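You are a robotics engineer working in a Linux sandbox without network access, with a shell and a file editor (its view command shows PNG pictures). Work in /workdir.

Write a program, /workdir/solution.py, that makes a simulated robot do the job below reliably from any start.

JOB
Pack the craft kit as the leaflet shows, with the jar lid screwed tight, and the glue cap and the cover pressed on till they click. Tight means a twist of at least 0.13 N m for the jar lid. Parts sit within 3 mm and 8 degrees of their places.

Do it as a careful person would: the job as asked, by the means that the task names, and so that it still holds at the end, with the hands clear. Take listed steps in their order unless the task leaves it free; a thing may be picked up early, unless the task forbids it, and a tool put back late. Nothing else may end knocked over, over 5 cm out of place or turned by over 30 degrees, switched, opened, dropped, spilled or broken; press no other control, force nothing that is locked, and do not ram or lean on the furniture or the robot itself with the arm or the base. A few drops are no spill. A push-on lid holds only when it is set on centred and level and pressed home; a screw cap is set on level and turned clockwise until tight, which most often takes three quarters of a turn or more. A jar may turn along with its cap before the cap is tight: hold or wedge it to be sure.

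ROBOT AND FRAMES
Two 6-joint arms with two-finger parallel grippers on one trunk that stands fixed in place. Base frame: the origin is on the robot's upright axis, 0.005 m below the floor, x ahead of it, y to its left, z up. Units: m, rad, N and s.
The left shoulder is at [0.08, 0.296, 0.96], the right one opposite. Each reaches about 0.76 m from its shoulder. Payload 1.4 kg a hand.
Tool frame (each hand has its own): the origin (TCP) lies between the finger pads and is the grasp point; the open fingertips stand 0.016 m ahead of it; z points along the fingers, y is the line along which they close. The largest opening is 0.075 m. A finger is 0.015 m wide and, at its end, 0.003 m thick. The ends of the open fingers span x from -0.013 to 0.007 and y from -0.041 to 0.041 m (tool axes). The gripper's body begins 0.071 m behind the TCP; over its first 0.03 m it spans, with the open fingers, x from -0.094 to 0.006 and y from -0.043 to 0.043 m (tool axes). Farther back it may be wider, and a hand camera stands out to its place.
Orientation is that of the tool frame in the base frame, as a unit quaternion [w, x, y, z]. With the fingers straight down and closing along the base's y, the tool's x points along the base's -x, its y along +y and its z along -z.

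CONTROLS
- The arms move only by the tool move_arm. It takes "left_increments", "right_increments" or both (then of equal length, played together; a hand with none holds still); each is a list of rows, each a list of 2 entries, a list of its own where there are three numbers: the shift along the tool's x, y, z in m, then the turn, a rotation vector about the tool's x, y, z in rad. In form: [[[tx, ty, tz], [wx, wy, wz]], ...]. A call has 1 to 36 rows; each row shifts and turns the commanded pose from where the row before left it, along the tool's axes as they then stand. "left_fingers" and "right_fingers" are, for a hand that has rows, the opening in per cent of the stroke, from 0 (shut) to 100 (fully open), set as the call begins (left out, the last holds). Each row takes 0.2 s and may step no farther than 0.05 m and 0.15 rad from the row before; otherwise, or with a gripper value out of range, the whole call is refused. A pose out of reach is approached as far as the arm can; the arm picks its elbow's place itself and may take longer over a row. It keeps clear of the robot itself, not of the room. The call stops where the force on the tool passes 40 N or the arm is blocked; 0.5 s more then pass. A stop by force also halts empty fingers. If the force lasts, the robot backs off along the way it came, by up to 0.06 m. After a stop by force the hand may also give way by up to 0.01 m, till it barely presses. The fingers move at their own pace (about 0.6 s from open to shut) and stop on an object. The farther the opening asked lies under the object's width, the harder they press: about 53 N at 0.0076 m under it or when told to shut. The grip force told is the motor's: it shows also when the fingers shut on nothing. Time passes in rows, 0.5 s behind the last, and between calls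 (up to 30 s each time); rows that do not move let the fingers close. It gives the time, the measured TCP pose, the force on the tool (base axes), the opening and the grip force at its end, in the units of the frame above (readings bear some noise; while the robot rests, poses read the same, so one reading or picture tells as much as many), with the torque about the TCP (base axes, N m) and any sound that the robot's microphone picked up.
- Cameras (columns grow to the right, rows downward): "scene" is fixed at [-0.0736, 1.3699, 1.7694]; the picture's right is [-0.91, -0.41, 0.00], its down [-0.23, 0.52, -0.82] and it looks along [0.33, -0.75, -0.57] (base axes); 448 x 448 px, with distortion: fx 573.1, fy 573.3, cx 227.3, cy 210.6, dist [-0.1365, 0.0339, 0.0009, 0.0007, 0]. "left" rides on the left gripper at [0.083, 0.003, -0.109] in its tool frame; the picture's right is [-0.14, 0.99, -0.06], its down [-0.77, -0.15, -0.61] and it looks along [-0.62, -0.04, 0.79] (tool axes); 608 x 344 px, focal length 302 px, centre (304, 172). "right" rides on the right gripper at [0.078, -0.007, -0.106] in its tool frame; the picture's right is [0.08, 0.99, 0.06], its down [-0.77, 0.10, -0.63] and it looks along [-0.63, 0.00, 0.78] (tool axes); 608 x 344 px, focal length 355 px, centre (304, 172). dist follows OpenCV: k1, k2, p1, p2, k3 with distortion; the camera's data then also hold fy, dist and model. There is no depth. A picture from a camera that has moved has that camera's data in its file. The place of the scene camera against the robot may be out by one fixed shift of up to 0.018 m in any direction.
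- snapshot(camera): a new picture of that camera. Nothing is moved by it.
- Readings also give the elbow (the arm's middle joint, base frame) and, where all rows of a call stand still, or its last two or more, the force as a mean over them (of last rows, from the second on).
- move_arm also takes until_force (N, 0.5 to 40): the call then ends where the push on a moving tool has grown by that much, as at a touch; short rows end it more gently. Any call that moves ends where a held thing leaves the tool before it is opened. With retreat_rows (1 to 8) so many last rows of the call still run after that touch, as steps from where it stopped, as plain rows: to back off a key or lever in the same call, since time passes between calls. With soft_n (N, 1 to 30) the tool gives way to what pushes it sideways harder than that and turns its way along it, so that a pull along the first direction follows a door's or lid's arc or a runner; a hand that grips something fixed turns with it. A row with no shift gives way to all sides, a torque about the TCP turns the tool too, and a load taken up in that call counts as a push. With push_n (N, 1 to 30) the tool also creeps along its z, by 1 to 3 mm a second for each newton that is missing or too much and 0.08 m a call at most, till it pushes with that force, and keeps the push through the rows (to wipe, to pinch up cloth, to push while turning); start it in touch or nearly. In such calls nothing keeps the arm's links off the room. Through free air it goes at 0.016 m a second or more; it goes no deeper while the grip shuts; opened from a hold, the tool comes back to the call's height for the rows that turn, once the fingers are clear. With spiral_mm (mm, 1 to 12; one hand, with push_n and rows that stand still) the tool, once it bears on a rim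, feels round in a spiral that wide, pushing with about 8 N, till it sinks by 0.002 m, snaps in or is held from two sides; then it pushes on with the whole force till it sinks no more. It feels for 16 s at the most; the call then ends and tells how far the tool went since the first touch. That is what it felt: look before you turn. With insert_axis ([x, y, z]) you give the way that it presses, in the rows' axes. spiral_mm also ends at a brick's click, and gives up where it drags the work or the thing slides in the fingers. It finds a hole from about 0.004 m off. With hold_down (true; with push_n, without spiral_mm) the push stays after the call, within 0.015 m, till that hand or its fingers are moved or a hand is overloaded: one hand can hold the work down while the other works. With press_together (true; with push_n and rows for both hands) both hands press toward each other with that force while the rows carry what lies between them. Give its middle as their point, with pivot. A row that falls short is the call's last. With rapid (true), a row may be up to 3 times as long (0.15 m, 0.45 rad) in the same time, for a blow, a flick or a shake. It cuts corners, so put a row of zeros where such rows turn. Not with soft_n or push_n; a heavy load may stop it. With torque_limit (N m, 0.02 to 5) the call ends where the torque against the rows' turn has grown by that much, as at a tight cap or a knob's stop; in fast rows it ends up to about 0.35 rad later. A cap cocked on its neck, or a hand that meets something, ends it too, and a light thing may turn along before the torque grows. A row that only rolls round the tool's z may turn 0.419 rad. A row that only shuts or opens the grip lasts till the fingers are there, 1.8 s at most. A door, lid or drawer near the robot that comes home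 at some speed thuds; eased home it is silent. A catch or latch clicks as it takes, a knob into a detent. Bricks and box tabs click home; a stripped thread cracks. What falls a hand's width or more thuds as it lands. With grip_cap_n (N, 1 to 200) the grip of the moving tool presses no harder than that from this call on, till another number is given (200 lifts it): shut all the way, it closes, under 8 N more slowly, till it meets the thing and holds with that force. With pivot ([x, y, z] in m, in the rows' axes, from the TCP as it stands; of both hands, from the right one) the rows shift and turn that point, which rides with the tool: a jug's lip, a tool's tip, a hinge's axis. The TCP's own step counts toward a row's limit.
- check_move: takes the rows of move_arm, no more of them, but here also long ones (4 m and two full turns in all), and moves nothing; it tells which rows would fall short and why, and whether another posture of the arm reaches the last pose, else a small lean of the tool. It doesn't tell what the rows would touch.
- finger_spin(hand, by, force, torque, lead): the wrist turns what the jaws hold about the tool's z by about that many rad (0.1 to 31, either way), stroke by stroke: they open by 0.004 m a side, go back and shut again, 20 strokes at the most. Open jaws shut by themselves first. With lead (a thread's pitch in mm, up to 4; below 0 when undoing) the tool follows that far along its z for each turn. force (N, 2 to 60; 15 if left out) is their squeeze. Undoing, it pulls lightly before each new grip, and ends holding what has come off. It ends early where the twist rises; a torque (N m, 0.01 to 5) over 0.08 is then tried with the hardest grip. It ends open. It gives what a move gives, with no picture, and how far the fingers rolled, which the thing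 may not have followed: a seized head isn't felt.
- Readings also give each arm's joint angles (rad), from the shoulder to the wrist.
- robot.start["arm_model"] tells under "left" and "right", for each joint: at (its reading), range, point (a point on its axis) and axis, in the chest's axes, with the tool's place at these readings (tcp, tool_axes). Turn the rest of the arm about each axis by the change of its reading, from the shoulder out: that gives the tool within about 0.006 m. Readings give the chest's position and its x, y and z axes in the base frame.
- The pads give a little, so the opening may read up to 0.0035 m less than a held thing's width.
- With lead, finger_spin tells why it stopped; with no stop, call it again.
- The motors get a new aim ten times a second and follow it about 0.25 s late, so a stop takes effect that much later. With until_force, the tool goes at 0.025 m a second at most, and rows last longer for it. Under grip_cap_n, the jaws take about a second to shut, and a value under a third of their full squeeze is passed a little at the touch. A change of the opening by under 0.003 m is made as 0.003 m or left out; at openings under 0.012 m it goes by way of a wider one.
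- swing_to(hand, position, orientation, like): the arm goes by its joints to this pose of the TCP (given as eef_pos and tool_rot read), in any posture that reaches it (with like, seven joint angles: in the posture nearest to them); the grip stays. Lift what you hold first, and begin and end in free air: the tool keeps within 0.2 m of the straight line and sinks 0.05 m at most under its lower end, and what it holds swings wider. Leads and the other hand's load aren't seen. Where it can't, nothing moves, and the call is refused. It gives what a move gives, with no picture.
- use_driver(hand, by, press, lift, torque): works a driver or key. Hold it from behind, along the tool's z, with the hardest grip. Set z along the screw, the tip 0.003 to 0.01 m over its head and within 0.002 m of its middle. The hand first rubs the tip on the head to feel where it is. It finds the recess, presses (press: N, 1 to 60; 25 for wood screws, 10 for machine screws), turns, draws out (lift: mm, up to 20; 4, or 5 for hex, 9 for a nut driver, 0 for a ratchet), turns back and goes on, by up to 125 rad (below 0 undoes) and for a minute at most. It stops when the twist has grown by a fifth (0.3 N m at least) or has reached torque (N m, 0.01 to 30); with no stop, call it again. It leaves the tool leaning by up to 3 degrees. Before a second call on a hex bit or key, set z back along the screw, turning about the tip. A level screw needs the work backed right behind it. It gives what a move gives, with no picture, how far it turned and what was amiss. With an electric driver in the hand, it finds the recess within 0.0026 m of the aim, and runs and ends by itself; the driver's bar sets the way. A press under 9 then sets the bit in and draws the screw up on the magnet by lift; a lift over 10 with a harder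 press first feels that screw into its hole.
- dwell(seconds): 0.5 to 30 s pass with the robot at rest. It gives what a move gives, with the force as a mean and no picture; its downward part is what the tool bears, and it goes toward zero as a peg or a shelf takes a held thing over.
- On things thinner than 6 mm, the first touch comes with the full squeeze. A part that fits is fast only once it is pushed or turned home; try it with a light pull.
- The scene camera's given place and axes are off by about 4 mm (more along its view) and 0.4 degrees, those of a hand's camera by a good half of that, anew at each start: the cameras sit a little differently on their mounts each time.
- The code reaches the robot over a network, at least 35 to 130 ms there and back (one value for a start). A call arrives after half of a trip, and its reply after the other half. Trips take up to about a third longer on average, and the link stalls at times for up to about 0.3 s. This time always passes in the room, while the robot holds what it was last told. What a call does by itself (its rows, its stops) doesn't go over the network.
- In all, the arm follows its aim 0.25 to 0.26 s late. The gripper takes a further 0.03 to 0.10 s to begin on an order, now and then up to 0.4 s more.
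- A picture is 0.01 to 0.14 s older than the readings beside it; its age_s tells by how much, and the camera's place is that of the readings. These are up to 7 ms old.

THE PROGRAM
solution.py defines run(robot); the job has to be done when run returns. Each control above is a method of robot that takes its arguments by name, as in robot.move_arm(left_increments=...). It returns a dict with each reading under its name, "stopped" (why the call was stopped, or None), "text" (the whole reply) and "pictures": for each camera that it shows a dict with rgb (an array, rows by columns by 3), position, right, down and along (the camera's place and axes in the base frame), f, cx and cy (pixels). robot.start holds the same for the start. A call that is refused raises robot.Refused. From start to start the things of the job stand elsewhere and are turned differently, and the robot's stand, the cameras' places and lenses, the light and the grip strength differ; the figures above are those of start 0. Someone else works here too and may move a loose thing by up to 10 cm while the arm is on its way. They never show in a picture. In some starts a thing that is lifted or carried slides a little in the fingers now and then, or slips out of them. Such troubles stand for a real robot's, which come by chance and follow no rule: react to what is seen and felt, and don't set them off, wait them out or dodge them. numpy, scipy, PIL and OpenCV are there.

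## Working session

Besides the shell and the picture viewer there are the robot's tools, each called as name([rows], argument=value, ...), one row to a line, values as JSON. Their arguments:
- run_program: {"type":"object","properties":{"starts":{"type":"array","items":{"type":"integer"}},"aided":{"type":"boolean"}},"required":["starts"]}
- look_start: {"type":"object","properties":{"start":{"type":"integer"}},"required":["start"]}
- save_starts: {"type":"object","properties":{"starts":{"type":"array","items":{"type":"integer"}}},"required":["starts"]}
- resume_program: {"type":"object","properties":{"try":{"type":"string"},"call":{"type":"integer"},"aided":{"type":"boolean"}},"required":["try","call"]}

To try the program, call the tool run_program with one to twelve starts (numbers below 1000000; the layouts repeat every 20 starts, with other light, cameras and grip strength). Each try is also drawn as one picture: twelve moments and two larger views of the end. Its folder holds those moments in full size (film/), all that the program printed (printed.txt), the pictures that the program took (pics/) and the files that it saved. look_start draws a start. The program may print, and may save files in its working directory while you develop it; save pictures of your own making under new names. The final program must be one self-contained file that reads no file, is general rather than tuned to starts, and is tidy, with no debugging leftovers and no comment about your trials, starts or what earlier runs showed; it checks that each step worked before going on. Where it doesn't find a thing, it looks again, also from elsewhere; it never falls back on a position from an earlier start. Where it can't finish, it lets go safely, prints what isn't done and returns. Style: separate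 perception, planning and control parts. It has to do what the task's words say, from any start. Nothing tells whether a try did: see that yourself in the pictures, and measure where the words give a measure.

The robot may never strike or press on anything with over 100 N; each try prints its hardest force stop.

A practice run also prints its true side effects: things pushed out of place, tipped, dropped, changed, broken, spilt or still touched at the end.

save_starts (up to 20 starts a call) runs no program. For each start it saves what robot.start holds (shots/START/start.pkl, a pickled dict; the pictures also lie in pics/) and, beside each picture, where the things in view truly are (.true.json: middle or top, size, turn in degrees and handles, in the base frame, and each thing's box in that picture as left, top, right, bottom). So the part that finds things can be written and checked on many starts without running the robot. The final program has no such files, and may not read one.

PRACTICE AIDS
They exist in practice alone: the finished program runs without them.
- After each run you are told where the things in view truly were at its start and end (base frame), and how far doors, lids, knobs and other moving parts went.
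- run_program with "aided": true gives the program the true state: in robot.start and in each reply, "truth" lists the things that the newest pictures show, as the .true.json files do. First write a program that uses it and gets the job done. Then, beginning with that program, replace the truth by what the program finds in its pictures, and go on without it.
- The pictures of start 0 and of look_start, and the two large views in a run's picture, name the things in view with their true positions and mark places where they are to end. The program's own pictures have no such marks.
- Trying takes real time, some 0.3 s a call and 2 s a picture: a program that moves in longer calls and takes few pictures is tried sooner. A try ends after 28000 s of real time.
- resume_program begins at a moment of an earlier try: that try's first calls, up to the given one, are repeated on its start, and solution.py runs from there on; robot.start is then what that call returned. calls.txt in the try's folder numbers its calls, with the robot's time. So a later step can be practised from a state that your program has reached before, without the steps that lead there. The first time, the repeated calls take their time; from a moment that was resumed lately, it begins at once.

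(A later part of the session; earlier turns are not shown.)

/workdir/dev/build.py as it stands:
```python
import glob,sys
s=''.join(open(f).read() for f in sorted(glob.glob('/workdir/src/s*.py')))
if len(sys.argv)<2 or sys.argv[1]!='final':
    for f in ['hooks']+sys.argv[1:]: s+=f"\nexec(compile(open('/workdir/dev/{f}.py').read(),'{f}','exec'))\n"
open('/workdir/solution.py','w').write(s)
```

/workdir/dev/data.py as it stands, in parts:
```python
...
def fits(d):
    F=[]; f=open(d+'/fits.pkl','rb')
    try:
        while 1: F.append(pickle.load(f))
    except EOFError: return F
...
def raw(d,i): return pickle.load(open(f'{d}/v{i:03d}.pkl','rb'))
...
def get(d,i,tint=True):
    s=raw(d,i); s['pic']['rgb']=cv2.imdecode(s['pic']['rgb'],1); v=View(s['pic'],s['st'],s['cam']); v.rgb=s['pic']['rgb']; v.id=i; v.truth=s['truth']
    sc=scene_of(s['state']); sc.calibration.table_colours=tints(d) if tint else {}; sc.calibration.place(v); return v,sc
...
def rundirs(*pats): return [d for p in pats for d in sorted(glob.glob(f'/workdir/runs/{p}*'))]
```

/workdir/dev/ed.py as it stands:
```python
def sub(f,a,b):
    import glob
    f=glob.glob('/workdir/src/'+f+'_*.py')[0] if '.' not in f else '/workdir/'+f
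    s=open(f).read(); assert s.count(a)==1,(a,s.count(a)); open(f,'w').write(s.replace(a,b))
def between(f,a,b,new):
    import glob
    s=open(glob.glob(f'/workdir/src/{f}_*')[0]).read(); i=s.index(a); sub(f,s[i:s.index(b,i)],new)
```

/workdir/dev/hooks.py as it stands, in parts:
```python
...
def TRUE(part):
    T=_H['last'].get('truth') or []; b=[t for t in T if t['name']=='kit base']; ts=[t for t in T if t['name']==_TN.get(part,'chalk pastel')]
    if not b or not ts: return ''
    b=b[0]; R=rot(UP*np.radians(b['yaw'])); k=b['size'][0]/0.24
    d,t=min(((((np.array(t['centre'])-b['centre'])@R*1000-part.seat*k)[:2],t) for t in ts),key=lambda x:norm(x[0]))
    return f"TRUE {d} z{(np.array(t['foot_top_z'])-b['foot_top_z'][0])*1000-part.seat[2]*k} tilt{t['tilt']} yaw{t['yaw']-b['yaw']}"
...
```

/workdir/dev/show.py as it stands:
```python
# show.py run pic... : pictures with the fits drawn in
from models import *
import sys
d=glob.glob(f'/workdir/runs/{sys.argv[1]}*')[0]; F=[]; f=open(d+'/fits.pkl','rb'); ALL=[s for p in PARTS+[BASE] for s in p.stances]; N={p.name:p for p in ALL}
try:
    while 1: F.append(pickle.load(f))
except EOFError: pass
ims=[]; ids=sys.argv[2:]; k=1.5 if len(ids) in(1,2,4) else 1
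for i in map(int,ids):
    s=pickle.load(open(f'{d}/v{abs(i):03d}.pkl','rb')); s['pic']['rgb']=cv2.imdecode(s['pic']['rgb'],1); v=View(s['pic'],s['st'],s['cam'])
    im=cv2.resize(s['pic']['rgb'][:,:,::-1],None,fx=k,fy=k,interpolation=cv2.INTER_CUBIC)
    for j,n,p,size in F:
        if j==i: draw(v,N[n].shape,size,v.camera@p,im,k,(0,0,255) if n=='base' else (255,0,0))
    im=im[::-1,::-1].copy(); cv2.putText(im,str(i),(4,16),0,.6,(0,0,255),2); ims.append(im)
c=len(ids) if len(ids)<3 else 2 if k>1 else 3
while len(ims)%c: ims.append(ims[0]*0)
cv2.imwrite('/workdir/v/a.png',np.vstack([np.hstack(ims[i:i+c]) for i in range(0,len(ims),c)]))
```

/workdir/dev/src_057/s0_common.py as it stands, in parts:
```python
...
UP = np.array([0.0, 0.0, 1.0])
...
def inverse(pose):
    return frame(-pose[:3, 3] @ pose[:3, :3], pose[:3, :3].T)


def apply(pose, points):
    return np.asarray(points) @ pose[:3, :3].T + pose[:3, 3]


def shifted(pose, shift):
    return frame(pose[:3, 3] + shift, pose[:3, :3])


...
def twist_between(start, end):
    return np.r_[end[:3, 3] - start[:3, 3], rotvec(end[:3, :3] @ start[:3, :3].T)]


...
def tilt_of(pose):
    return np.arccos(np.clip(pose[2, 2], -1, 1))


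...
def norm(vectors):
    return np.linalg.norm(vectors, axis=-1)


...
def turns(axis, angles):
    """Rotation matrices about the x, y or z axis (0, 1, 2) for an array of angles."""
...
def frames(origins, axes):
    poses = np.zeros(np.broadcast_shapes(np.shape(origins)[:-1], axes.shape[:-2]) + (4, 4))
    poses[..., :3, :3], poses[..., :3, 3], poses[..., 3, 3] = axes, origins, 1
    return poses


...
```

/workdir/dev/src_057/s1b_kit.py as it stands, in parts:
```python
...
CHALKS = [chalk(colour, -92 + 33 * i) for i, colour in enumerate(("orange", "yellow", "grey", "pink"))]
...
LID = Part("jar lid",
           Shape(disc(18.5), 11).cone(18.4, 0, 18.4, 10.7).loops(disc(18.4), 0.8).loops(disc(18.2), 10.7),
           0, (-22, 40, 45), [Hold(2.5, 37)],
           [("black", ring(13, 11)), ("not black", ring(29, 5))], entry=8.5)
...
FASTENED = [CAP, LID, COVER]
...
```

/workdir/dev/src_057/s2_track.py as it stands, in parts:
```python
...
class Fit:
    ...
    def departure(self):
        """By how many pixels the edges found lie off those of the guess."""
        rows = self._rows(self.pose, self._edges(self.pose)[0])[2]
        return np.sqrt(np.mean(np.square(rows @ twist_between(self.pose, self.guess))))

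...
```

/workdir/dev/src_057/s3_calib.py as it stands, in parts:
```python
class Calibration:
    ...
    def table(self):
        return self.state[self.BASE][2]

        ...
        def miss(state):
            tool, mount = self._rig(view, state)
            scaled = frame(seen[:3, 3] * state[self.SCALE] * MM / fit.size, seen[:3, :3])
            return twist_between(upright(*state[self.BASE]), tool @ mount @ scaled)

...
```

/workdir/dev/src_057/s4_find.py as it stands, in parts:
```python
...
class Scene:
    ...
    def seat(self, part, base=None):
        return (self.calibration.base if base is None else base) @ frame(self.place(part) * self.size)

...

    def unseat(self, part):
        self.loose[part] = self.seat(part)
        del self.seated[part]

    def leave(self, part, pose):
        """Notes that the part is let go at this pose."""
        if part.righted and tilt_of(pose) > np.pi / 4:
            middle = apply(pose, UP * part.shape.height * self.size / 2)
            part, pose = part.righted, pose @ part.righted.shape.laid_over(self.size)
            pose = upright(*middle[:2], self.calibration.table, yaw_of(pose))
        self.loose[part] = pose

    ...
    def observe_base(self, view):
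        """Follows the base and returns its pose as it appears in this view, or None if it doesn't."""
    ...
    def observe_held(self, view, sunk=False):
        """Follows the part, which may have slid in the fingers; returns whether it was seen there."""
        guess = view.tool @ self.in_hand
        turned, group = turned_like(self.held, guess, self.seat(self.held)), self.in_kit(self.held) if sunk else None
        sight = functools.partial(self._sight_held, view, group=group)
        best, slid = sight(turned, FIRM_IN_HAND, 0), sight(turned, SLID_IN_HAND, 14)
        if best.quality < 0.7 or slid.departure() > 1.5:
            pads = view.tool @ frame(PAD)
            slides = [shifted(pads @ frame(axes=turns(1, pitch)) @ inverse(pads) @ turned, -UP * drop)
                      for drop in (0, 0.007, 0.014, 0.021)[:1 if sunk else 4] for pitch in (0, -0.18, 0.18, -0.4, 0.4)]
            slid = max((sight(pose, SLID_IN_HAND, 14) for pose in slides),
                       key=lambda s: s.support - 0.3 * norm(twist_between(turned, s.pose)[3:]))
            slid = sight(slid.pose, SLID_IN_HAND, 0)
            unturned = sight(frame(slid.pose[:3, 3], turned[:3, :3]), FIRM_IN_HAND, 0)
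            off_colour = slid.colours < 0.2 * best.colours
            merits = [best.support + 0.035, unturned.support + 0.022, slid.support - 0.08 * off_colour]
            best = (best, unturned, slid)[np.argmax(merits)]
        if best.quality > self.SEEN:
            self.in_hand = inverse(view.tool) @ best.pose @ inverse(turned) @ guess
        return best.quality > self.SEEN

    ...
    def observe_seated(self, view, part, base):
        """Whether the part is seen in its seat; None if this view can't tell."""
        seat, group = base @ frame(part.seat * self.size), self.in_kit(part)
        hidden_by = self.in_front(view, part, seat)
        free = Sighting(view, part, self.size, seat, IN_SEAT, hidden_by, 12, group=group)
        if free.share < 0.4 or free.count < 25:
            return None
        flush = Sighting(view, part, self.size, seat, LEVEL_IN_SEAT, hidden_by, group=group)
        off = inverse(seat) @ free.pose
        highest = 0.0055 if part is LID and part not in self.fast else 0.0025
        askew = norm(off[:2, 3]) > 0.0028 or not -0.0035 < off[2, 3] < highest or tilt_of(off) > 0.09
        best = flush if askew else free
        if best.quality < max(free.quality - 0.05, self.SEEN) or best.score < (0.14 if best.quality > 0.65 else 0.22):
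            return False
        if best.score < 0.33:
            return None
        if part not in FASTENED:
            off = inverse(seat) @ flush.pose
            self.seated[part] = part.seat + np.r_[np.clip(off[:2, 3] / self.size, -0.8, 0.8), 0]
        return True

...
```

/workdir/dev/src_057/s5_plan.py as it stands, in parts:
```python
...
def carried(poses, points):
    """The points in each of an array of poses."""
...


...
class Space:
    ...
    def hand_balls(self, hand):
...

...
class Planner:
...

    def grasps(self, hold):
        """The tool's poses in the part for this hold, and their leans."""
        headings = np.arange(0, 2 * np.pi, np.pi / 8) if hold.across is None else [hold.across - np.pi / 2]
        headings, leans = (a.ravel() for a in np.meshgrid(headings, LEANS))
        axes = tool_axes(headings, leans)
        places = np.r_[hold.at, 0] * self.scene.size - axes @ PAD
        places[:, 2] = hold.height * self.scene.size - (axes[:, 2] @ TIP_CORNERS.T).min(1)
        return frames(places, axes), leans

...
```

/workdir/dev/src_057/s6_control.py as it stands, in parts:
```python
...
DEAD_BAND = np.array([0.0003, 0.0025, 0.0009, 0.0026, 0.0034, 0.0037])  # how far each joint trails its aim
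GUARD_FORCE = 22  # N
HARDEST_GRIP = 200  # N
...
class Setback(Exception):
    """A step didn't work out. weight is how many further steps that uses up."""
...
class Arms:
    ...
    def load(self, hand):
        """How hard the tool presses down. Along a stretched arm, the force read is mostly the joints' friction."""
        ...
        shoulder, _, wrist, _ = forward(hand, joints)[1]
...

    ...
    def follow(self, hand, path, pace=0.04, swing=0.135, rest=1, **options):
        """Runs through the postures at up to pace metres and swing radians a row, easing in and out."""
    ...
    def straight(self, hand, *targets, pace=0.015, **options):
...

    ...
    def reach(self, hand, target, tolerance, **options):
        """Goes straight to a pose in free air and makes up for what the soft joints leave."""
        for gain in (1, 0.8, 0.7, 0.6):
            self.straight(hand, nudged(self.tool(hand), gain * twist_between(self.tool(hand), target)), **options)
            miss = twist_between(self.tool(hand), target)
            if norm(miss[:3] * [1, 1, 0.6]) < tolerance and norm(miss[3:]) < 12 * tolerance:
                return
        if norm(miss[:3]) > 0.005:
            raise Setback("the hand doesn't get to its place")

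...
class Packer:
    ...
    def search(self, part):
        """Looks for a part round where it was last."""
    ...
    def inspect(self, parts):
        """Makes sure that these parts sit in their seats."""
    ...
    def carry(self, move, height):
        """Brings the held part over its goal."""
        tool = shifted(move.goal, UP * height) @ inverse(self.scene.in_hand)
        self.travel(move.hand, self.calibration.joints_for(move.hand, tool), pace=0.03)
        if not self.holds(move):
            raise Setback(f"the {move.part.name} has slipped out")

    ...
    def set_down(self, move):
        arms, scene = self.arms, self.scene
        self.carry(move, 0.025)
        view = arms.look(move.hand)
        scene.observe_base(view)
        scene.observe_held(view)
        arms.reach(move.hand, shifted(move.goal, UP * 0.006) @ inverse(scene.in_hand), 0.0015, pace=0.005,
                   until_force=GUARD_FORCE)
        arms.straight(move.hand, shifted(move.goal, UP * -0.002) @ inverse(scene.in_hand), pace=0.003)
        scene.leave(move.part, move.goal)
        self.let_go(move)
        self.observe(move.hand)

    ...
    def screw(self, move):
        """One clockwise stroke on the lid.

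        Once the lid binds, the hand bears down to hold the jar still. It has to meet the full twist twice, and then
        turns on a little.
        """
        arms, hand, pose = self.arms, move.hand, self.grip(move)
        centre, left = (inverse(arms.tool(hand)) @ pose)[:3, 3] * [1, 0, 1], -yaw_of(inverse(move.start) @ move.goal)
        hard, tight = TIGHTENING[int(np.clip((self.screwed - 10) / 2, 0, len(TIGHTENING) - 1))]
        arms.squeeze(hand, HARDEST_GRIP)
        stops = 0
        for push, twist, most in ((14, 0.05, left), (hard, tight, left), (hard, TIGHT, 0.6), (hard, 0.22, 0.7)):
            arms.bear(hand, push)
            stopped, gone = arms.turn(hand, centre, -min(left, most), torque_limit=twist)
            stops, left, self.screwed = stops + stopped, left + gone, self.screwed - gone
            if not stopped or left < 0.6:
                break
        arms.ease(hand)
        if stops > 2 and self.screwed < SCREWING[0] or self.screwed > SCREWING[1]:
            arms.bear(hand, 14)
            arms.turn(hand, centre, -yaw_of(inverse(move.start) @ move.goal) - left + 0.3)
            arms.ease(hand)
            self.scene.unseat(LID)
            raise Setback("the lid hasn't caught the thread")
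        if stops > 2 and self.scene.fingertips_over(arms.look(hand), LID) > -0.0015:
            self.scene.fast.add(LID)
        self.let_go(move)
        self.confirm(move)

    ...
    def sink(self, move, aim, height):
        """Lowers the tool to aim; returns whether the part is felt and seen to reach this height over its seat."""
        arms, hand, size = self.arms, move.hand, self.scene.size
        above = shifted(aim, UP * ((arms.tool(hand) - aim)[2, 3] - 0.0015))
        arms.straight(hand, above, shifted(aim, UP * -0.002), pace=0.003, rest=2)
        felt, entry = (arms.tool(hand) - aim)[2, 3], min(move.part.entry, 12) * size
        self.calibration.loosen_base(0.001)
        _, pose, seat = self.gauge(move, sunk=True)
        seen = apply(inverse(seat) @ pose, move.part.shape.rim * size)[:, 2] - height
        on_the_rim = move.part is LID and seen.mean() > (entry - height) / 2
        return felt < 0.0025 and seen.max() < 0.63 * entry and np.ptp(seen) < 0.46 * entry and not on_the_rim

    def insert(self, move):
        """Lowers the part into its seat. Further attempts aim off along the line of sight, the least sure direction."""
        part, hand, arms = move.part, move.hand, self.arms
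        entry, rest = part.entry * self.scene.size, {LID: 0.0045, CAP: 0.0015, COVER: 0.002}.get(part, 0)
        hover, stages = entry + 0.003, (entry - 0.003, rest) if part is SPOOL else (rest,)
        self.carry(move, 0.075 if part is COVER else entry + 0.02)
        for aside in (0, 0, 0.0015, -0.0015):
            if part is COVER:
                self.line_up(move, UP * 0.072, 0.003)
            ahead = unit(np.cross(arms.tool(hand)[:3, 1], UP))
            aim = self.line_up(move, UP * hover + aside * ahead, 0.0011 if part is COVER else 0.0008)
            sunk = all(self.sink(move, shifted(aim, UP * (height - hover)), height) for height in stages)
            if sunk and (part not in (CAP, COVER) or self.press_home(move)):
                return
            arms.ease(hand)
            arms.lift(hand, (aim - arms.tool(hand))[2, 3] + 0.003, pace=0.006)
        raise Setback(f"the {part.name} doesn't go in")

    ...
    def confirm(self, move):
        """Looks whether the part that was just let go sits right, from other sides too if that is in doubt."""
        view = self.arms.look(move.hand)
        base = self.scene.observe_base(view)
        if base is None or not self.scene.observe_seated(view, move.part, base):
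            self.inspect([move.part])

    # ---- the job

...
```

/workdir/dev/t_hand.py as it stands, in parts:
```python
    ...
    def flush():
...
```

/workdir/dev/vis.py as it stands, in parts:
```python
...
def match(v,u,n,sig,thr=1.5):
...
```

```bash
cd /workdir/dev && export OMP_NUM_THREADS=1 && time python t_held.py a 053 058 | cut -c1-110 && cat > e_.py <<'EOF'
from ed import *
sub('s4','if best.quality < 0.7 or slid.departure() > 1.5:','if best.quality < max(0.7, slid.quality - 0.04) or slid.departure() > 1.5:')
sub('s4','''            merits = [best.support + 0.035, unturned.support + 0.022, slid.support - 0.08 * off_colour]
            best = (best, unturned, slid)[np.argmax(merits)]
''','''            merits = [s.support + bonus - 10 * max(norm((s.pose @ inverse(turned) @ pads - pads)[:2, 3]) - 0.005, 0)
                      for s, bonus in ((best, 0.035), (unturned, 0.022), (slid, -0.08 * off_colour))]
            best = (best, unturned, slid)[np.argmax(merits)]
''')
EOF
python e_.py; python t_held.py b 053 058 | cut -c1-110
```

```text
1119 cpu 0.09531899849955314
bottle 89 xy rms 0.73 z 0.39 0.44
cap 88 xy rms 0.94 z -0.43 0.65
chalk 396 xy rms 0.78 z -0.39 0.56
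cover 64 xy rms 1.31 z 0.40 0.41
jar 82 xy rms 0.91 z 0.37 0.46
lid 107 xy rms 1.23 z -0.20 1.38
roll 99 xy rms 60.98 z 0.00 1.38
spool 110 xy rms 0.88 z 0.22 0.39
stamp 84 xy rms 1.02 z -0.05 0.60
053_start226 73 stamp S 0 3.2 True [ 2.9 -0.  -1.1]
053_start229 105 stamp S 1 0.3 True [-2.6 -0.6  1.6]
053_start229 168 jar lid S 0 0.6 True [-1.4  3.2 -3.2]
053_start231 64 grey chalk  0 1.2 True [-0.5  3.4 -2.6]
058_start248 101 sticker roll S 8 8.3 True [-3.1  0.2  0.2]
058_start248 102 sticker roll  7 6.4 True [-172.3    0.1    0.5]
058_start248 103 sticker roll  0 0.6 True [-159.8    0.5    1.2]
058_start248 104 sticker roll  1 0.5 True [-169.1    3.4    5.9]
058_start248 105 sticker roll  0 0.5 True [-161.2    1.4   -0.2]
058_start248 106 sticker roll S 1 1.0 True [476.1 177.6 -11.2]
058_start249 172 jar lid  0 3.6 True [-1.2 -0.5  1.8]
058_start249 175 jar lid S 0 2.3 True [ 0.5  5.4 -8.3]
058_start249 176 jar lid  1 1.6 True [ 0.5  3.4 -2.6]
058_start249 178 jar lid S 2 0.3 True [ 0.5  4.4 -7.3]
058_start249 203 cover  1 0.3 True [1.2 2.3 0.5]
058_start249 204 cover  1 0.3 True [1.2 2.3 0.4]
1119 cpu 0.09975747359964253
bottle 89 xy rms 0.73 z 0.39 0.44
cap 88 xy rms 0.94 z -0.43 0.65
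chalk 396 xy rms 0.77 z -0.38 0.55
cover 64 xy rms 1.31 z 0.40 0.41
jar 82 xy rms 0.91 z 0.37 0.46
lid 107 xy rms 1.19 z -0.22 1.33
roll 99 xy rms 60.98 z 0.00 1.38
spool 110 xy rms 0.88 z 0.22 0.39
stamp 84 xy rms 1.02 z -0.05 0.61
053_start226 73 stamp S 0 3.2 True [ 2.9 -0.  -1.1]
053_start229 105 stamp S 1 0.3 True [-2.6 -0.6  1.6]
053_start229 168 jar lid S 0 0.6 True [-1.4  3.2 -3.2]
053_start231 64 grey chalk  0 1.2 True [-0.5  3.4 -2.6]
058_start248 101 sticker roll S 8 8.3 True [-3.1  0.2  0.2]
058_start248 102 sticker roll  7 6.4 True [-172.3    0.1    0.5]
058_start248 103 sticker roll  0 0.6 True [-159.8    0.5    1.2]
058_start248 104 sticker roll  1 0.5 True [-169.1    3.4    5.9]
058_start248 105 sticker roll  0 0.5 True [-161.2    1.4   -0.2]
058_start248 106 sticker roll S 1 1.0 True [476.1 177.6 -11.2]
058_start249 172 jar lid  0 3.6 True [-1.2 -0.5  1.8]
058_start249 175 jar lid S 0 2.3 True [ 0.5  5.4 -8.3]
058_start249 176 jar lid  1 1.6 True [ 0.5  3.4 -2.6]
058_start249 178 jar lid S 2 0.3 True [ 0.5  4.4 -7.3]
058_start249 203 cover  1 0.3 True [1.2 2.3 0.5]
058_start249 204 cover  1 0.3 True [1.2 2.3 0.4]
real	1m0.689s
user	1m52.818s
sys	0m2.684s
```

```bash
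cd /workdir && n=$(grep -n "MOVE.*jar lid seat" runs/058_start249/log.txt | cut -d: -f1); dev/ctx 058_start249 $n,1850 'jar lid' | grep -vE "^ !?#" | head -50; cd dev; python show.py 058_start249 -171 -174 -175 -176 -178 -180
```

```text
MOVE @476 jar lid seat left lean0 w37 cost0.0 [479.9 400.8] [430.4 81.5] cpu97
 fit 168 jar lid q0.73 c0.97 sh1.00 n120 [ 1.5 0.8 -0.1 0. -0.1 0. ]
 fit 169 jar lid q0.71 c0.95 sh1.00 n120 [ 0. -0.8 -0.1 0. -0.1 0. ]
 fit 170 jar lid q0.66 c0.88 sh0.62 n75 [-0.1 0. 0.1 0. -0.1 -0. ]
 fit 170 jar lid q0.67 c0.88 sh0.62 n75 [ 0.1 0. -0.1 0. -0.1 -0. ]
 fit 171 jar lid q0.71 c0.93 sh0.62 n75 [-0. -0. -0.1 0. -0.1 -0. ]
 fit 171 jar lid q0.75 c0.93 sh0.63 n76 [ 0.8 0.1 -1. 0.3 -1.6 -0. ]
 fit 172 jar lid q0.68 c0.95 sh0.62 n74 [-0. -0.1 0.1 -0. -0.1 0. ]
 fit 172 jar lid q0.71 c0.95 sh0.63 n76 [ 0.7 -0.4 -0.9 -0.8 -1.4 0. ]
 gauge [-3. -2.2 33. 1.7 3.1 0. ] TRUE [ 3.9 -2.5] z[30.9 41.9] tilt0 yaw-64.0
 fit 173 jar lid q0.74 c0.92 sh0.61 n74 [ 0.3 -0. -0.2 -0. -0. -0. ]
 fit 173 jar lid q0.75 c0.92 sh0.61 n74 [ 0.4 -0.1 -0.4 -0.1 -0.2 -0. ]
 gauge [-0.6 1.1 9.6 0.2 -0. 0. ] TRUE [-0.1 -0.5] z[ 6.9 19.9] tilt3 yaw-64.0
 fit 174 jar lid q0.75 c0.91 sh0.60 n73 [ 0. 0. 0. -0. -0. 0.]
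 fit 174 jar lid q0.75 c0.91 sh0.61 n74 [ 0.2 -0.1 -0.2 -0.1 -0.3 0. ]
 gauge [ 0.1 -0.8 11.4 -0.2 -0. 0. ] TRUE [1.8 0.5] z[ 7.9 21.9] tilt3 yaw-64.0
 fit 175 jar lid q0.69 c0.94 sh0.61 n74 [ 1. -0.4 -1.6 0. 0. -0. ]
 fit 175 jar lid q0.74 c0.93 sh0.59 n73 [-0.2 0.2 -0. 1.4 2.4 -0. ]
 gaugeS [ 2.4 -2. 6.4 -1.2 -1.9 0. ] TRUE [1.8 0.5] z[ 7.9 17.9] tilt0 yaw-64.0
 fit 176 jar lid q0.74 c0.94 sh0.62 n75 [ 0.1 -0. -0.1 0. 0. 0. ]
 fit 176 jar lid q0.74 c0.94 sh0.62 n75 [-0. 0. -0. 0.1 0.1 -0. ]
 gauge [ 2.3 -2. 10.1 -1. -1.4 -0. ] TRUE [1.8 0.5] z[10.9 21.9] tilt1 yaw-64.0
 fit 177 jar lid q0.75 c0.95 sh0.62 n75 [ 0. 0. -0. 0. 0. 0.]
 fit 177 jar lid q0.75 c0.95 sh0.62 n75 [-0.1 0.1 0.1 0.1 0.1 0. ]
 gauge [ 0.6 -0.1 12.7 0. -0.2 -0. ] TRUE [-0.1 -0.5] z[12.9 25.9] tilt2 yaw-64.0
 fit 178 jar lid q0.76 c0.94 sh0.62 n75 [-0.2 0.1 0.3 -0. -0. 0. ]
 fit 178 jar lid q0.76 c0.94 sh0.62 n75 [-0.2 0.1 0.3 -0. -0.1 0. ]
 gaugeS [ 1.6 -1. 2.9 -0.2 0. -0. ] TRUE [1.5 0.8] z[ 2.9 14.9] tilt2 yaw-65.0
 fit 179 jar lid q0.71 c0.93 sh1.00 n119 [ 0.6 -0.2 2.7 -0.8 -1.6 0. ]
 fit 179 jar lid q0.55 c0.94 sh1.00 n120 [ 1.5 -0.6 0.3 -0. -0.1 -0. ]
 DONE jar lid TRUE [-0.5 -0.2] z[ 3.9 13.9] tilt0 yaw-65.0
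MOVE @509 jar lid screw left lean0 w37 cost-2.0 [429.8 82.6] [429.8 82.6] cpu101
 fit 182 jar lid q0.66 c0.95 sh1.00 n120 [-0.4 0.5 1.8 -0.8 2.6 0. ]
 fit 182 jar lid q0.57 c0.95 sh1.00 n120 [ 0. -0.3 0.2 -0. 0. 0. ]
 DONE jar lid TRUE [-1.5 -0.2] z[ 2.9 12.9] tilt0 yaw175.0 2.1 False
MOVE @526 jar lid screw left lean0 w37 cost-2.0 [429.4 83.2] [429.4 83.2] cpu103
 fit 185 jar lid q0.66 c0.94 sh1.00 n120 [-0.1 0. 1.2 -1.3 -0.6 0. ]
 fit 185 jar lid q0.60 c0.94 sh1.00 n120 [-0. -0.4 0.2 -0. 0. -0. ]
 DONE jar lid TRUE [-0.5 -0.2] z[ 1.9 11.9] tilt0 yaw55.0 4.2 False
MOVE @541 jar lid screw left lean0 w37 cost-2.0 [429.3 83.3] [429.3 83.3] cpu105
 fit 188 jar lid q0.65 c0.92 sh1.00 n119 [-0.6 0.4 0.1 -0.7 1.9 -0. ]
 fit 188 jar lid q0.65 c0.81 sh1.00 n120 [-0.5 0.5 0.1 -0. 0. -0. ]
 DONE jar lid TRUE [-1.5 -1.2] z[ 0.9 11.9] tilt0 yaw-65.0 6.3 False
MOVE @558 jar lid screw left lean0 w37 cost-2.0 [429.2 83.4] [429.2 83.4] cpu106
```

View /workdir/v/a.png

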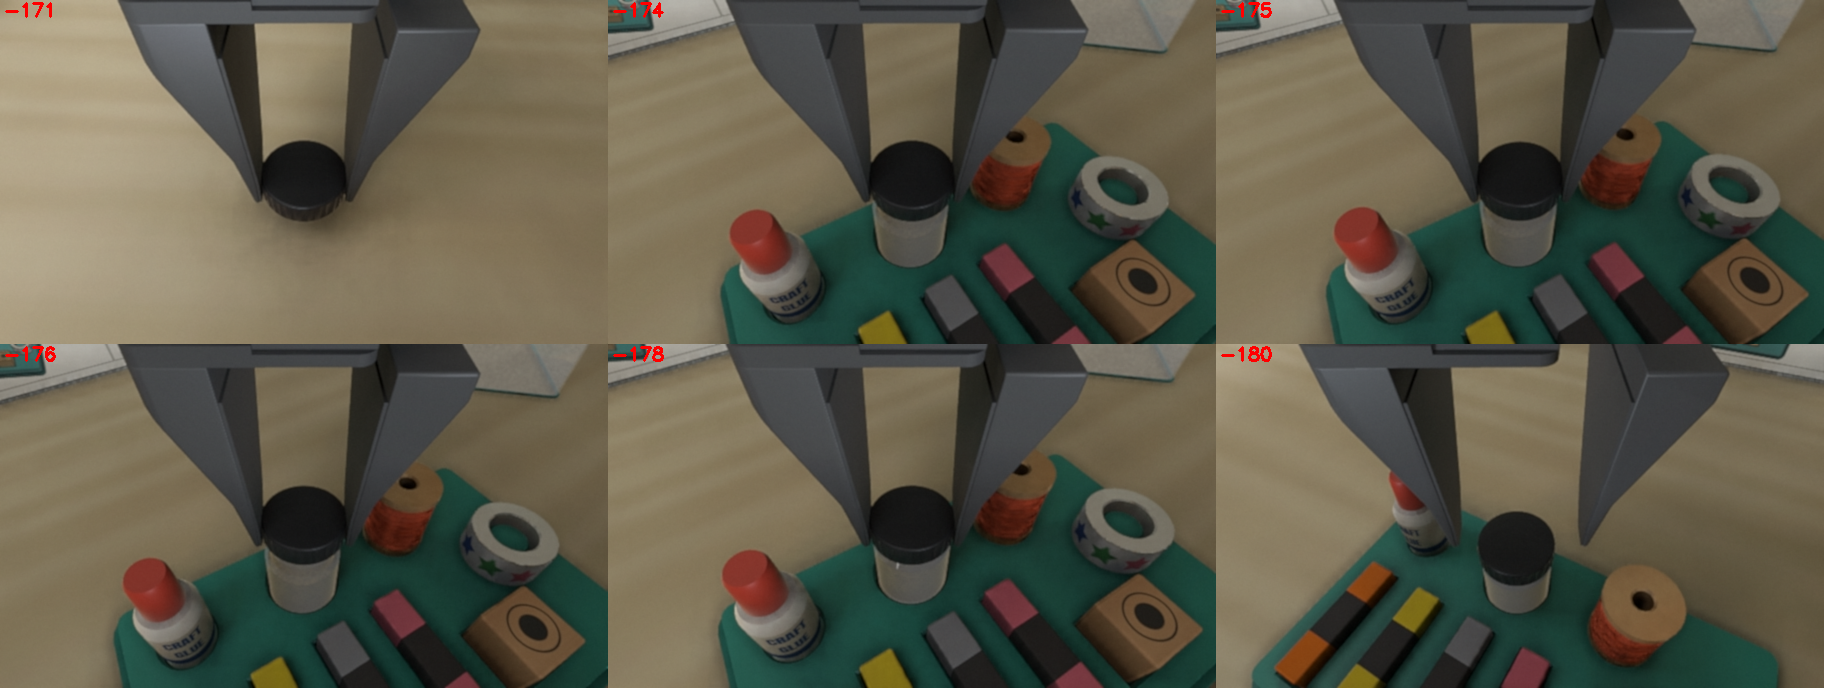

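```bash
cd /workdir/dev && cat > t_.py <<'EOF'
import re,glob,numpy as np,collections,pickle
np.set_printoptions(precision=1,suppress=True,linewidth=200)
A=lambda s:np.array(s.split(),float)
S=collections.defaultdict(list); O=collections.defaultdict(list)
for d in sorted(glob.glob('/workdir/runs/0[345]*')):
    try: L=open(d+'/log.txt').read().split('\n')
    except FileNotFoundError: continue
    for k,l in enumerate(L):
        m=re.match(r'MOVE @\d+ (.*) (seat|relay|screw|drag|slide)',l)
        if m: part=m[1].split()[-1]
        m=re.search(r' F \[(.*?)\]',l)
        if m: F=A(m[1])
        m=re.search(r'gaugeS \[(.*?)\] TRUE \[(.*?)\] z\[(.*?)\] tilt(\d+)',l)
        if m and part in('chalk','stamp','roll','bottle','jar'):
            h=dict(chalk=15,stamp=27,roll=20,bottle=60,jar=43)[part]*0.97
            nxt=next(x for x in L[k+1:] if re.match(r' gauge| DONE|SETB| seated| DOUBT',x))
            S[part].append((A(m[1])[2],A(m[3]).mean()-h/2,int(m[4]),F[2],not nxt.startswith(' gauge')))
        m=re.match(r' (seated|DOUBT) (.*) (True|False|None) TRUE \[(.*?)\] z\[(.*?)\] tilt(\d+)',l)
        if m and m[2] in L[k-2] and m[2] in L[k-1] and 'fit' in L[k-2]:
            f=[re.search(r'q([\d.]+) c([\d.]+).*\[(.*)\]',x) for x in L[k-2:k]]
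            if all(f) and np.hypot(*A(m[4]))<4: O[m[2].split()[-1]].append((np.hypot(*A(f[0][3])[3:5]),A(f[0][3])[2],float(f[0][1])-float(f[1][1]),int(m[6]),m[3]=='True',d[-12:],k))
for p,a in S.items():
    a=np.array(a,float); g=(a[:,1]<1.3)&(a[:,2]<2)
    print(p,'good',g.sum(),'seen z',np.percentile(a[g,0],[1,50,95,99,100]),'F',np.percentile(a[g,3],[5,50,95]),'accepted',a[g,4].mean().round(2)); print('   not good but accepted',a[~g&(a[:,4]>0),:4].round(1).tolist()[:14])
for p,a in O.items():
    b=np.array([x[:5] for x in a],float); g=b[:,3]<2
    print(p,g.sum(),'tilt',np.percentile(b[g,0],[50,95,99,100]),'dq*100',100*np.percentile(b[g,2],[50,95,99,100]),'both',((b[g,0]>3.2)&(b[g,2]>0.045)).sum(),((b[g,0]>5.1)&(b[g,2]>0.045)).sum(),[(round(x[0],1),round(x[2],2),*x[3:6]) for x in a if x[3]>=3 and p!='lid'][:6])
Z=[]
for f in glob.glob('/workdir/runs/05[38]*/follow.pkl'):
    f=open(f,'rb')
    try:
        while 1: r=pickle.load(f); Z.append(r[-2]) if r[-3]==0 else 0
    except EOFError: pass
print(len(Z),np.percentile(Z,[50,90,99,99.9,100]))
EOF
python t_.py; grep -h "until_force" ../runs/0[45]*/log.txt | sed -E 's/.* F \[([^]]*)\].*/\1/' | awk '{print int($3)}' | sort -n | uniq -c | tail -12 | tr '\n' ';'
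```

```text
chalk good 220 seen z [-1.7  0.3  1.6  2.   2.1] F [1.  4.5 8.5] accepted 1.0
   not good but accepted [[0.9, 1.4, 0.0, 11.0], [1.7, 1.4, 0.0, 8.3], [1.8, 1.5, 0.0, 11.1], [1.8, 3.2, 0.0, 7.7], [0.3, 1.7, 1.0, 4.3], [0.7, 2.2, 1.0, 11.1], [1.4, 1.3, 1.0, 6.4], [1.0, 1.3, 0.0, 8.5], [3.5, 3.4, 0.0, 1.7], [1.9, 2.4, 0.0, 3.1], [0.5, 1.5, 0.0, 1.2], [2.5, 2.3, 0.0, 6.9], [1.5, 1.3, 0.0, 4.6], [2.4, 3.0, 0.0, 5.2]]
stamp good 68 seen z [-0.8  0.2  1.5  1.9  1.9] F [1.2 4.5 7.4] accepted 1.0
   not good but accepted [[2.6, 2.9, 0.0, 2.6], [1.0, -0.1, 2.0, 6.5], [2.4, 1.6, 2.0, 6.5], [2.2, 2.7, 2.0, 10.1], [3.9, 2.9, 1.0, 9.7], [1.3, 1.4, 4.0, 10.2], [0.8, 1.2, 2.0, 4.9], [1.7, 0.5, 2.0, 6.8], [2.5, 2.7, 1.0, 14.7], [0.7, 1.4, 1.0, 4.2], [2.9, 2.4, 1.0, 9.6]]
roll good 74 seen z [-0.2  0.3  0.7  1.   1.4] F [2.  4.8 8.2] accepted 1.0
   not good but accepted [[1.6, 1.4, 0.0, 7.6], [1.2, 1.7, 0.0, 0.9], [4.1, 4.4, 0.0, 11.5], [1.0, 1.8, 0.0, 0.7], [0.7, 0.8, 180.0, 1.1]]
bottle good 76 seen z [-0.3  0.3  0.8  1.1  1.3] F [1.1 4.5 8.2] accepted 1.0
   not good but accepted [[1.7, 5.2, 7.0, 7.3], [0.6, 1.9, 1.0, 0.2], [0.6, 1.6, 1.0, 0.3]]
jar good 74 seen z [-0.   0.8  1.6  2.1  2.9] F [1.3 4.  6.9] accepted 1.0
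   not good but accepted [[1.4, 1.5, 1.0, 0.4]]
chalk 653 tilt [1.4 4.3 5.9 6.9] dq*100 [ 2.  8. 13. 22.] both 53 13 [(np.float64(5.1), 0.06, 6, True, '058_start244'), (np.float64(1.5), 0.04, 6, True, '058_start244')]
stamp 158 tilt [1.1 2.4 4.1 5.6] dq*100 [1.  4.  5.4 7. ] both 2 1 []
spool 157 tilt [0.4 1.4 1.9 2.1] dq*100 [1. 3. 5. 6.] both 0 0 [(np.float64(0.4), 0.01, 180, True, '055_start234'), (np.float64(0.2), 0.02, 180, True, '055_start235'), (np.float64(0.4), 0.0, 180, True, '055_start235')]
roll 155 tilt [0.5 2.6 3.6 5. ] dq*100 [1.  4.  6.9 9. ] both 2 0 [(np.float64(0.6), 0.0, 180, True, '055_start235'), (np.float64(0.1), 0.02, 180, True, '055_start235')]
bottle 78 tilt [0.4 0.7 1.5 1.9] dq*100 [1.  2.1 3.  3. ] both 0 0 []
jar 75 tilt [0.6 1.5 2.1 2.7] dq*100 [1. 3. 3. 3.] both 0 0 []
lid 491 tilt [ 1.3  3.   3.7 14.4] dq*100 [ 5.  26.  39.2 44. ] both 5 2 []
cap 81 tilt [1.8 4.  5.  6.1] dq*100 [ 2.  7. 10. 10.] both 4 0 []
5978 [ 0.5  2.   7.1 10.6 13.8]
      6 7;     10 8;      1 9;      1 10;      1 11;      1 12;      1 13;      2 14;      1 15;      1 18;      1 22;      1 25;
```

```bash
cd /workdir/dev && cat > t_.py <<'EOF'
from data import *
import re,os
np.set_printoptions(precision=1,suppress=True,linewidth=200)
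O=collections.defaultdict(list)
for d in rundirs('03','04','05'):
    if not os.path.exists(d+'/fits.pkl'): continue
    L=open(d+'/log.txt').read().split('\n'); F=collections.defaultdict(list)
    for i,n,p,size in fits(d): F[i,n].append((p,size))
    for k,l in enumerate(L):
        m=re.match(r' (seated|DOUBT) (.*) (True|False|None) TRUE \[(.*?)\] z\[(.*?)\] tilt(\d+)',l)
        if m and m[2] in L[k-2] and m[2] in L[k-1] and 'fit' in L[k-2] and np.hypot(*map(float,m[4].split()))<4:
            f=[re.search(r'fit (\d+).* q([\d.]+) c([\d.]+)',x) for x in L[k-2:k]]
            (a,size),(b,_)=F[int(f[0][1]),m[2]][-2:]; z=apply(inverse(b)@a,N[m[2]].shape.rim*size)[:,2]*1000
            O[m[2].split()[-1],norm(a[:3,3])<0.22].append((z.max(),np.ptp(z),100*(float(f[0][2])-float(f[1][2])),int(m[6]),m[3]=='True',d[-12:]))
for p,a in sorted(O.items()):
    b=np.array([x[:5] for x in a],float); g=b[:,3]%180<2
    print(p[0],p[1],g.sum(),'top',np.percentile(b[g,0],[50,95,99,100]),'dq',np.percentile(b[g,2],[50,95,99]),'refused now',(b[g,4]==0).sum(),'top>3.5&dq>3.5',((b[g,0]>3.5)&(b[g,2]>3.5)).sum(),[np.array(x[:4]) for x in a if x[3]%180>=3 and p[0]!='lid'][:6])
EOF
python t_.py
```

```text
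bottle False 2 top [1.2 1.3 1.4 1.4] dq [1.  1.9 2. ] refused now 0 top>3.5&dq>3.5 0 []
bottle True 76 top [1.3 2.4 2.7 2.8] dq [1.  2.2 3. ] refused now 0 top>3.5&dq>3.5 0 []
cap False 81 top [1.3 4.3 5.2 5.3] dq [ 2.  7. 10.] refused now 4 top>3.5&dq>3.5 5 []
chalk False 334 top [0.3 2.8 4.2 5.1] dq [ 1.  10.  14.3] refused now 22 top>3.5&dq>3.5 8 [array([3.7, 1.5, 4. , 6. ])]
chalk True 319 top [0.4 1.8 2.8 3.4] dq [2. 5. 9.] refused now 1 top>3.5&dq>3.5 0 [array([4. , 5.5, 6. , 6. ])]
jar True 75 top [1.  1.6 1.9 2.4] dq [1. 3. 3.] refused now 0 top>3.5&dq>3.5 0 []
lid False 85 top [0.7 5.3 6.8 7.6] dq [ 1.   9.6 21.3] refused now 6 top>3.5&dq>3.5 5 []
lid True 413 top [1.8 4.6 5.5 8.4] dq [ 6.  27.4 40.8] refused now 2 top>3.5&dq>3.5 66 []
roll False 78 top [1.5 2.8 3.9 4.1] dq [1.  5.  8.2] refused now 1 top>3.5&dq>3.5 2 []
roll True 79 top [0.5 0.8 1.  1. ] dq [1. 3. 3.] refused now 0 top>3.5&dq>3.5 0 []
spool False 81 top [0.6 2.2 2.5 2.7] dq [1.  3.  4.2] refused now 0 top>3.5&dq>3.5 0 []
spool True 79 top [0.3 1.3 1.7 1.7] dq [1.  3.  5.2] refused now 3 top>3.5&dq>3.5 0 []
stamp False 79 top [-0.5  1.4  2.8  2.8] dq [1.  4.  5.4] refused now 1 top>3.5&dq>3.5 0 []
stamp True 79 top [0.4 1.8 2.1 2.2] dq [1.  4.  5.2] refused now 0 top>3.5&dq>3.5 0 []
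```

```bash
cd /workdir/dev && cat > e_.py <<'EOF'
from ed import *
between('s4','''        highest = 0.0055 if''','''        best = flush if askew''','''        highest = apply(off, part.shape.rim * self.size)[:, 2].max() - 0.0035 * (part is LID and part not in self.fast)
        askew = norm(off[:2, 3]) > 0.0028 or off[2, 3] < -0.0035 or highest > 0.0033 or tilt_of(off) > 0.11
        close = norm((seat - view.camera)[:3, 3]) < 0.22 and part not in FASTENED
        if askew and close and free.quality > max(flush.quality + 0.035, 0.65):
            self.unseat(part, free.pose)
            return False
''')
between('s4','    def unseat(','    def leave(','''    def unseat(self, part, pose):
        self.loose[part] = pose
        self.seated.pop(part, None)

''')
sub('s6','self.scene.unseat(LID)','self.scene.unseat(LID, self.scene.seat(LID))')
sub('s6','''        if base is None or not self.scene.observe_seated(view, move.part, base):
            self.inspect([move.part])''','''        if base is None or not self.scene.observe_seated(view, move.part, base):
            if move.part in self.scene.loose:
                raise Setback(f"the {move.part.name} sits askew")
            self.inspect([move.part])''')
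sub('s5','''    def grasps(self, hold):''','''    def placing(self, move):
        """The tool pose that has the held part at its goal, or as level there as the hand has room over the table."""
        tool, balls = move.goal @ inverse(self.scene.in_hand), self.space.hand_balls(move.hand)
        tools = tool @ frames(0, turns(1, np.linspace(0, -tool[2, 0], 40)))
        lowest = (carried(tools, balls[:, :3])[..., 2] - balls[:, 3]).min(1)
        return tools[np.argmax(lowest > self.scene.calibration.table + 0.005)]

    def grasps(self, hold):''')
sub('s6','tool = shifted(move.goal, UP * height) @ inverse(self.scene.in_hand)','tool = shifted(self.planner.placing(move), UP * height)')
between('s6','''        arms.reach(move.hand, shifted(move.goal, UP * 0.006)''','''        scene.leave(''','''        tool = self.planner.placing(move)
        arms.reach(move.hand, shifted(tool, UP * 0.006), 0.0015, pace=0.005, until_force=GUARD_FORCE)
        if arms.load(move.hand) < TOUCH:
            arms.straight(move.hand, shifted(tool, UP * -0.002), pace=0.003)
''')
sub('s6','''                return
        if norm(miss[:3]) > 0.005:''','''                return
            if self.load(hand) > TOUCH:
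                break
        if norm(miss[:3]) > 0.005:''')
sub('s6','GUARD_FORCE = 22  # N','TOUCH, GUARD_FORCE = 9, 22  # N')
EOF
python e_.py; cat > t_.py <<'EOF'
from data import *
np.set_printoptions(precision=1,suppress=True,linewidth=200)
for r,ids in (('058_start244',(60,-61,62,63,-64)),('058_start249',(85,86,87))):
    d=rundirs(r)[0]; h=h0=raw(d,ids[0])['state']['in_hand']
    for i in ids:
        v,sc=get(d,abs(i)); sc.in_hand=h; b=sc.observe_base(v); sc.observe_held(v,i<0); h=sc.in_hand
        z=b is not None and apply(inverse(sc.seat(sc.held,b))@v.tool@h,sc.held.shape.rim*sc.size)[:,2]*1000
        print(i,twist_between(h0,h)*([1000]*3+[57]*3),np.min(z),np.max(z))
v,sc=get(rundirs('058_start244')[0],65); print(sc.observe_seated(v,CHALKS[2],sc.observe_base(v)),CHALKS[2] in sc.loose)
EOF
python t_.py; ./ctx 058_start243 1322,1410 yellow | grep -vE "^ !?#" | head -20; python show.py 058_start243 $(sed -n '1329p;1356p;1366p;1328p;1355p;1365p' ../runs/058_start243/log.txt | awk '/fit/{print $2}')
```

```text
60 [-0.  -0.1  0.   0.  -0.  -0. ] 10.032951767646477 10.122239266146773
-61 [ 0.  -0.1  0.3  0.   1.8 -0. ] 2.806299407282764 5.436824811746528
62 [-0.1 -0.2  0.4  0.   1.8 -0. ] 9.082731610358078 11.697403173910473
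63 [ 0.1 -0.2  0.3  0.   1.9 -0. ] 9.942680981622724 11.268525941867912
-64 [-0.8 -0.2  1.3  0.   2.  -0. ] 2.032718895770214 3.772935125193323
85 [-0.2  0.   0.2  0.  -0.1 -0. ] False False
86 [ 1.3  0.1 -1.4  0.  -0.2 -0. ] 14.360346797338494 14.688197849063323
87 [ 0.1  0.  -0.1  0.  -0.2 -0. ] False False
False True
 fit 170 yellow chalk q0.87 c0.96 sh0.79 n190 [ 0.1 1.3 -1.7 5.8 -0.1 -0. ]
 fit 170 yellow chalk q0.68 c0.94 sh0.78 n183 [-0.5 0.1 -0. 0. 0. 0.1]
 DOUBT yellow chalk False TRUE [-0.1 -0.3] z[ 0.5 14.5] tilt0 yaw0.0
 DOUBT pink chalk False TRUE [-0.8 0.9] z[ 0.5 14.5] tilt0 yaw0.0
 fit 171 yellow chalk q0.74 c0.92 sh1.00 n232 [ 0.9 1.5 3.7 5.2 -1.7 0. ]
 fit 171 yellow chalk q0.69 c0.95 sh1.00 n234 [-0.4 -0.4 0. -0. -0. -0.1]
 DOUBT yellow chalk False TRUE [-0.1 -0.3] z[ 0.5 14.5] tilt0 yaw0.0
 fit 172 yellow chalk q0.79 c0.95 sh0.82 n191 [-0.2 0.6 -1.1 5.1 -1.1 0.7]
 fit 172 yellow chalk q0.71 c0.96 sh0.83 n193 [-0.5 -0.3 -0. 0. -0. 0.6]
 DOUBT yellow chalk False TRUE [-0.1 -0.3] z[ 0.5 14.5] tilt0 yaw0.0
SETBACK the yellow chalk isn't in its seat
 fit 173 yellow chalk q0.84 c0.96 sh0.91 n150 [-0.7 -0.3 -0.7 -1.4 0.4 0.1]
 fit 173 yellow chalk q0.83 c0.96 sh0.91 n150 [-0.6 -0.3 -0. -0. 0. -0.1]
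 fit 174 yellow chalk q0.88 c0.94 sh0.80 n185 [ 0.1 1.5 -1.8 6.4 -0.2 0. ]
 fit 174 yellow chalk q0.66 c0.95 sh0.79 n178 [-0.6 0.1 -0. 0. 0. -0.1]
 DOUBT yellow chalk False TRUE [-0.1 -0.3] z[ 0.5 14.5] tilt0 yaw0.0
 fit 175 yellow chalk q0.80 c0.89 sh1.00 n231 [ 0.6 1.3 2.8 5.4 -1.7 0.3]
 fit 175 yellow chalk q0.76 c0.95 sh1.00 n234 [-0.5 -0.6 0. -0. -0. 0.1]
```

View /workdir/v/a.png

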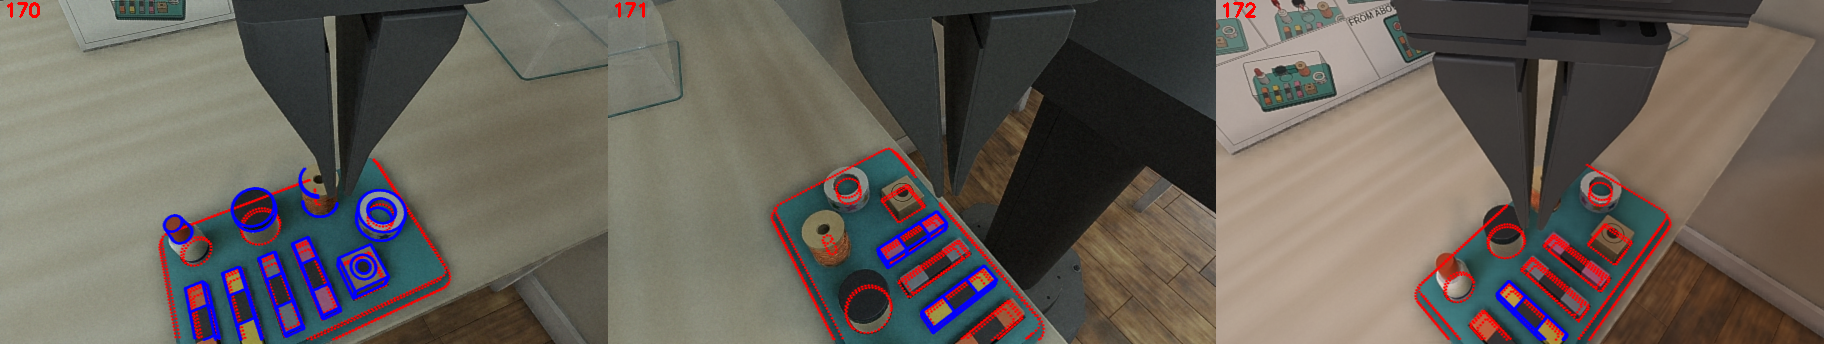

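```bash
cd /workdir/dev && cat > e_.py <<'EOF'
from ed import *
sub('s4','tilt_of(off) > 0.11','tilt_of(off) > 0.13')
between('s6','        on_the_rim = move.part is LID','    def insert(','''        on_the_rim = seen.mean() > ((entry - height) / 2 if move.part is LID else 0.35 * entry)
        return felt < 0.0025 and seen.max() < 0.63 * entry and np.ptp(seen) < 0.46 * entry and not on_the_rim

''')
EOF
python e_.py; python build.py; ls ../runs/058_start244 | grep -v "^v[0-9]\|^state"; cat > judge.py <<'EOF'
# judge RUN: last true offsets of every part from its seat, from the aided pictures
import sys,glob,pickle,numpy as np
SEAT={'chalk pastel':[(-92+33*i,-26,-3) for i in range(4)],'stamp block':[(45,-40,3)],'yarn spool':[(40,41,17.5)],'sticker roll':[(84,-1,6.5)],'glue bottle':[(-85,40,19.5)],'glitter jar':[(-22,40,11)],'bottle cap':[(-85,40,45)],'jar lid':[(-22,40,30)],'kit cover':[(0,0,35.5)]}
for d in sorted(glob.glob(f'/workdir/runs/{sys.argv[1]}_start*')):
    T=pickle.load(open(sorted(glob.glob(d+'/v[0-9]*.pkl'))[-1],'rb'))['truth']; b=[t for t in T if t['name']=='kit base']
    if not b: print(d[-12:],'no base'); continue
    b=b[0]; a=np.radians(b['yaw']); R=np.array([[np.cos(a),-np.sin(a),0],[np.sin(a),np.cos(a),0],[0,0,1]]); k=b['size'][0]/.24
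    E=[(t['name'],round(min(np.linalg.norm((np.array(t['centre'])-b['centre'])@R*1000-np.array(s)*k) for s in SEAT[t['name']]),1),t['tilt']) for t in T if t['name'] in SEAT]
    print(d[-12:],len(E),[e for e in E if e[1]>2.6 or e[2]%180>2])
EOF
python judge.py 058
```

```text
calls.txt
film
film.png
fits.pkl
follow.pkl
log.txt
pics
printed.txt
solution.py
058_start239 12 []
058_start240 12 []
058_start241 12 []
058_start242 12 []
058_start243 12 []
058_start244 12 [('chalk pastel', np.float64(4.7), 6)]
058_start245 12 []
058_start246 12 []
058_start247 12 []
058_start248 12 []
058_start249 12 []
058_start250 12 []
```

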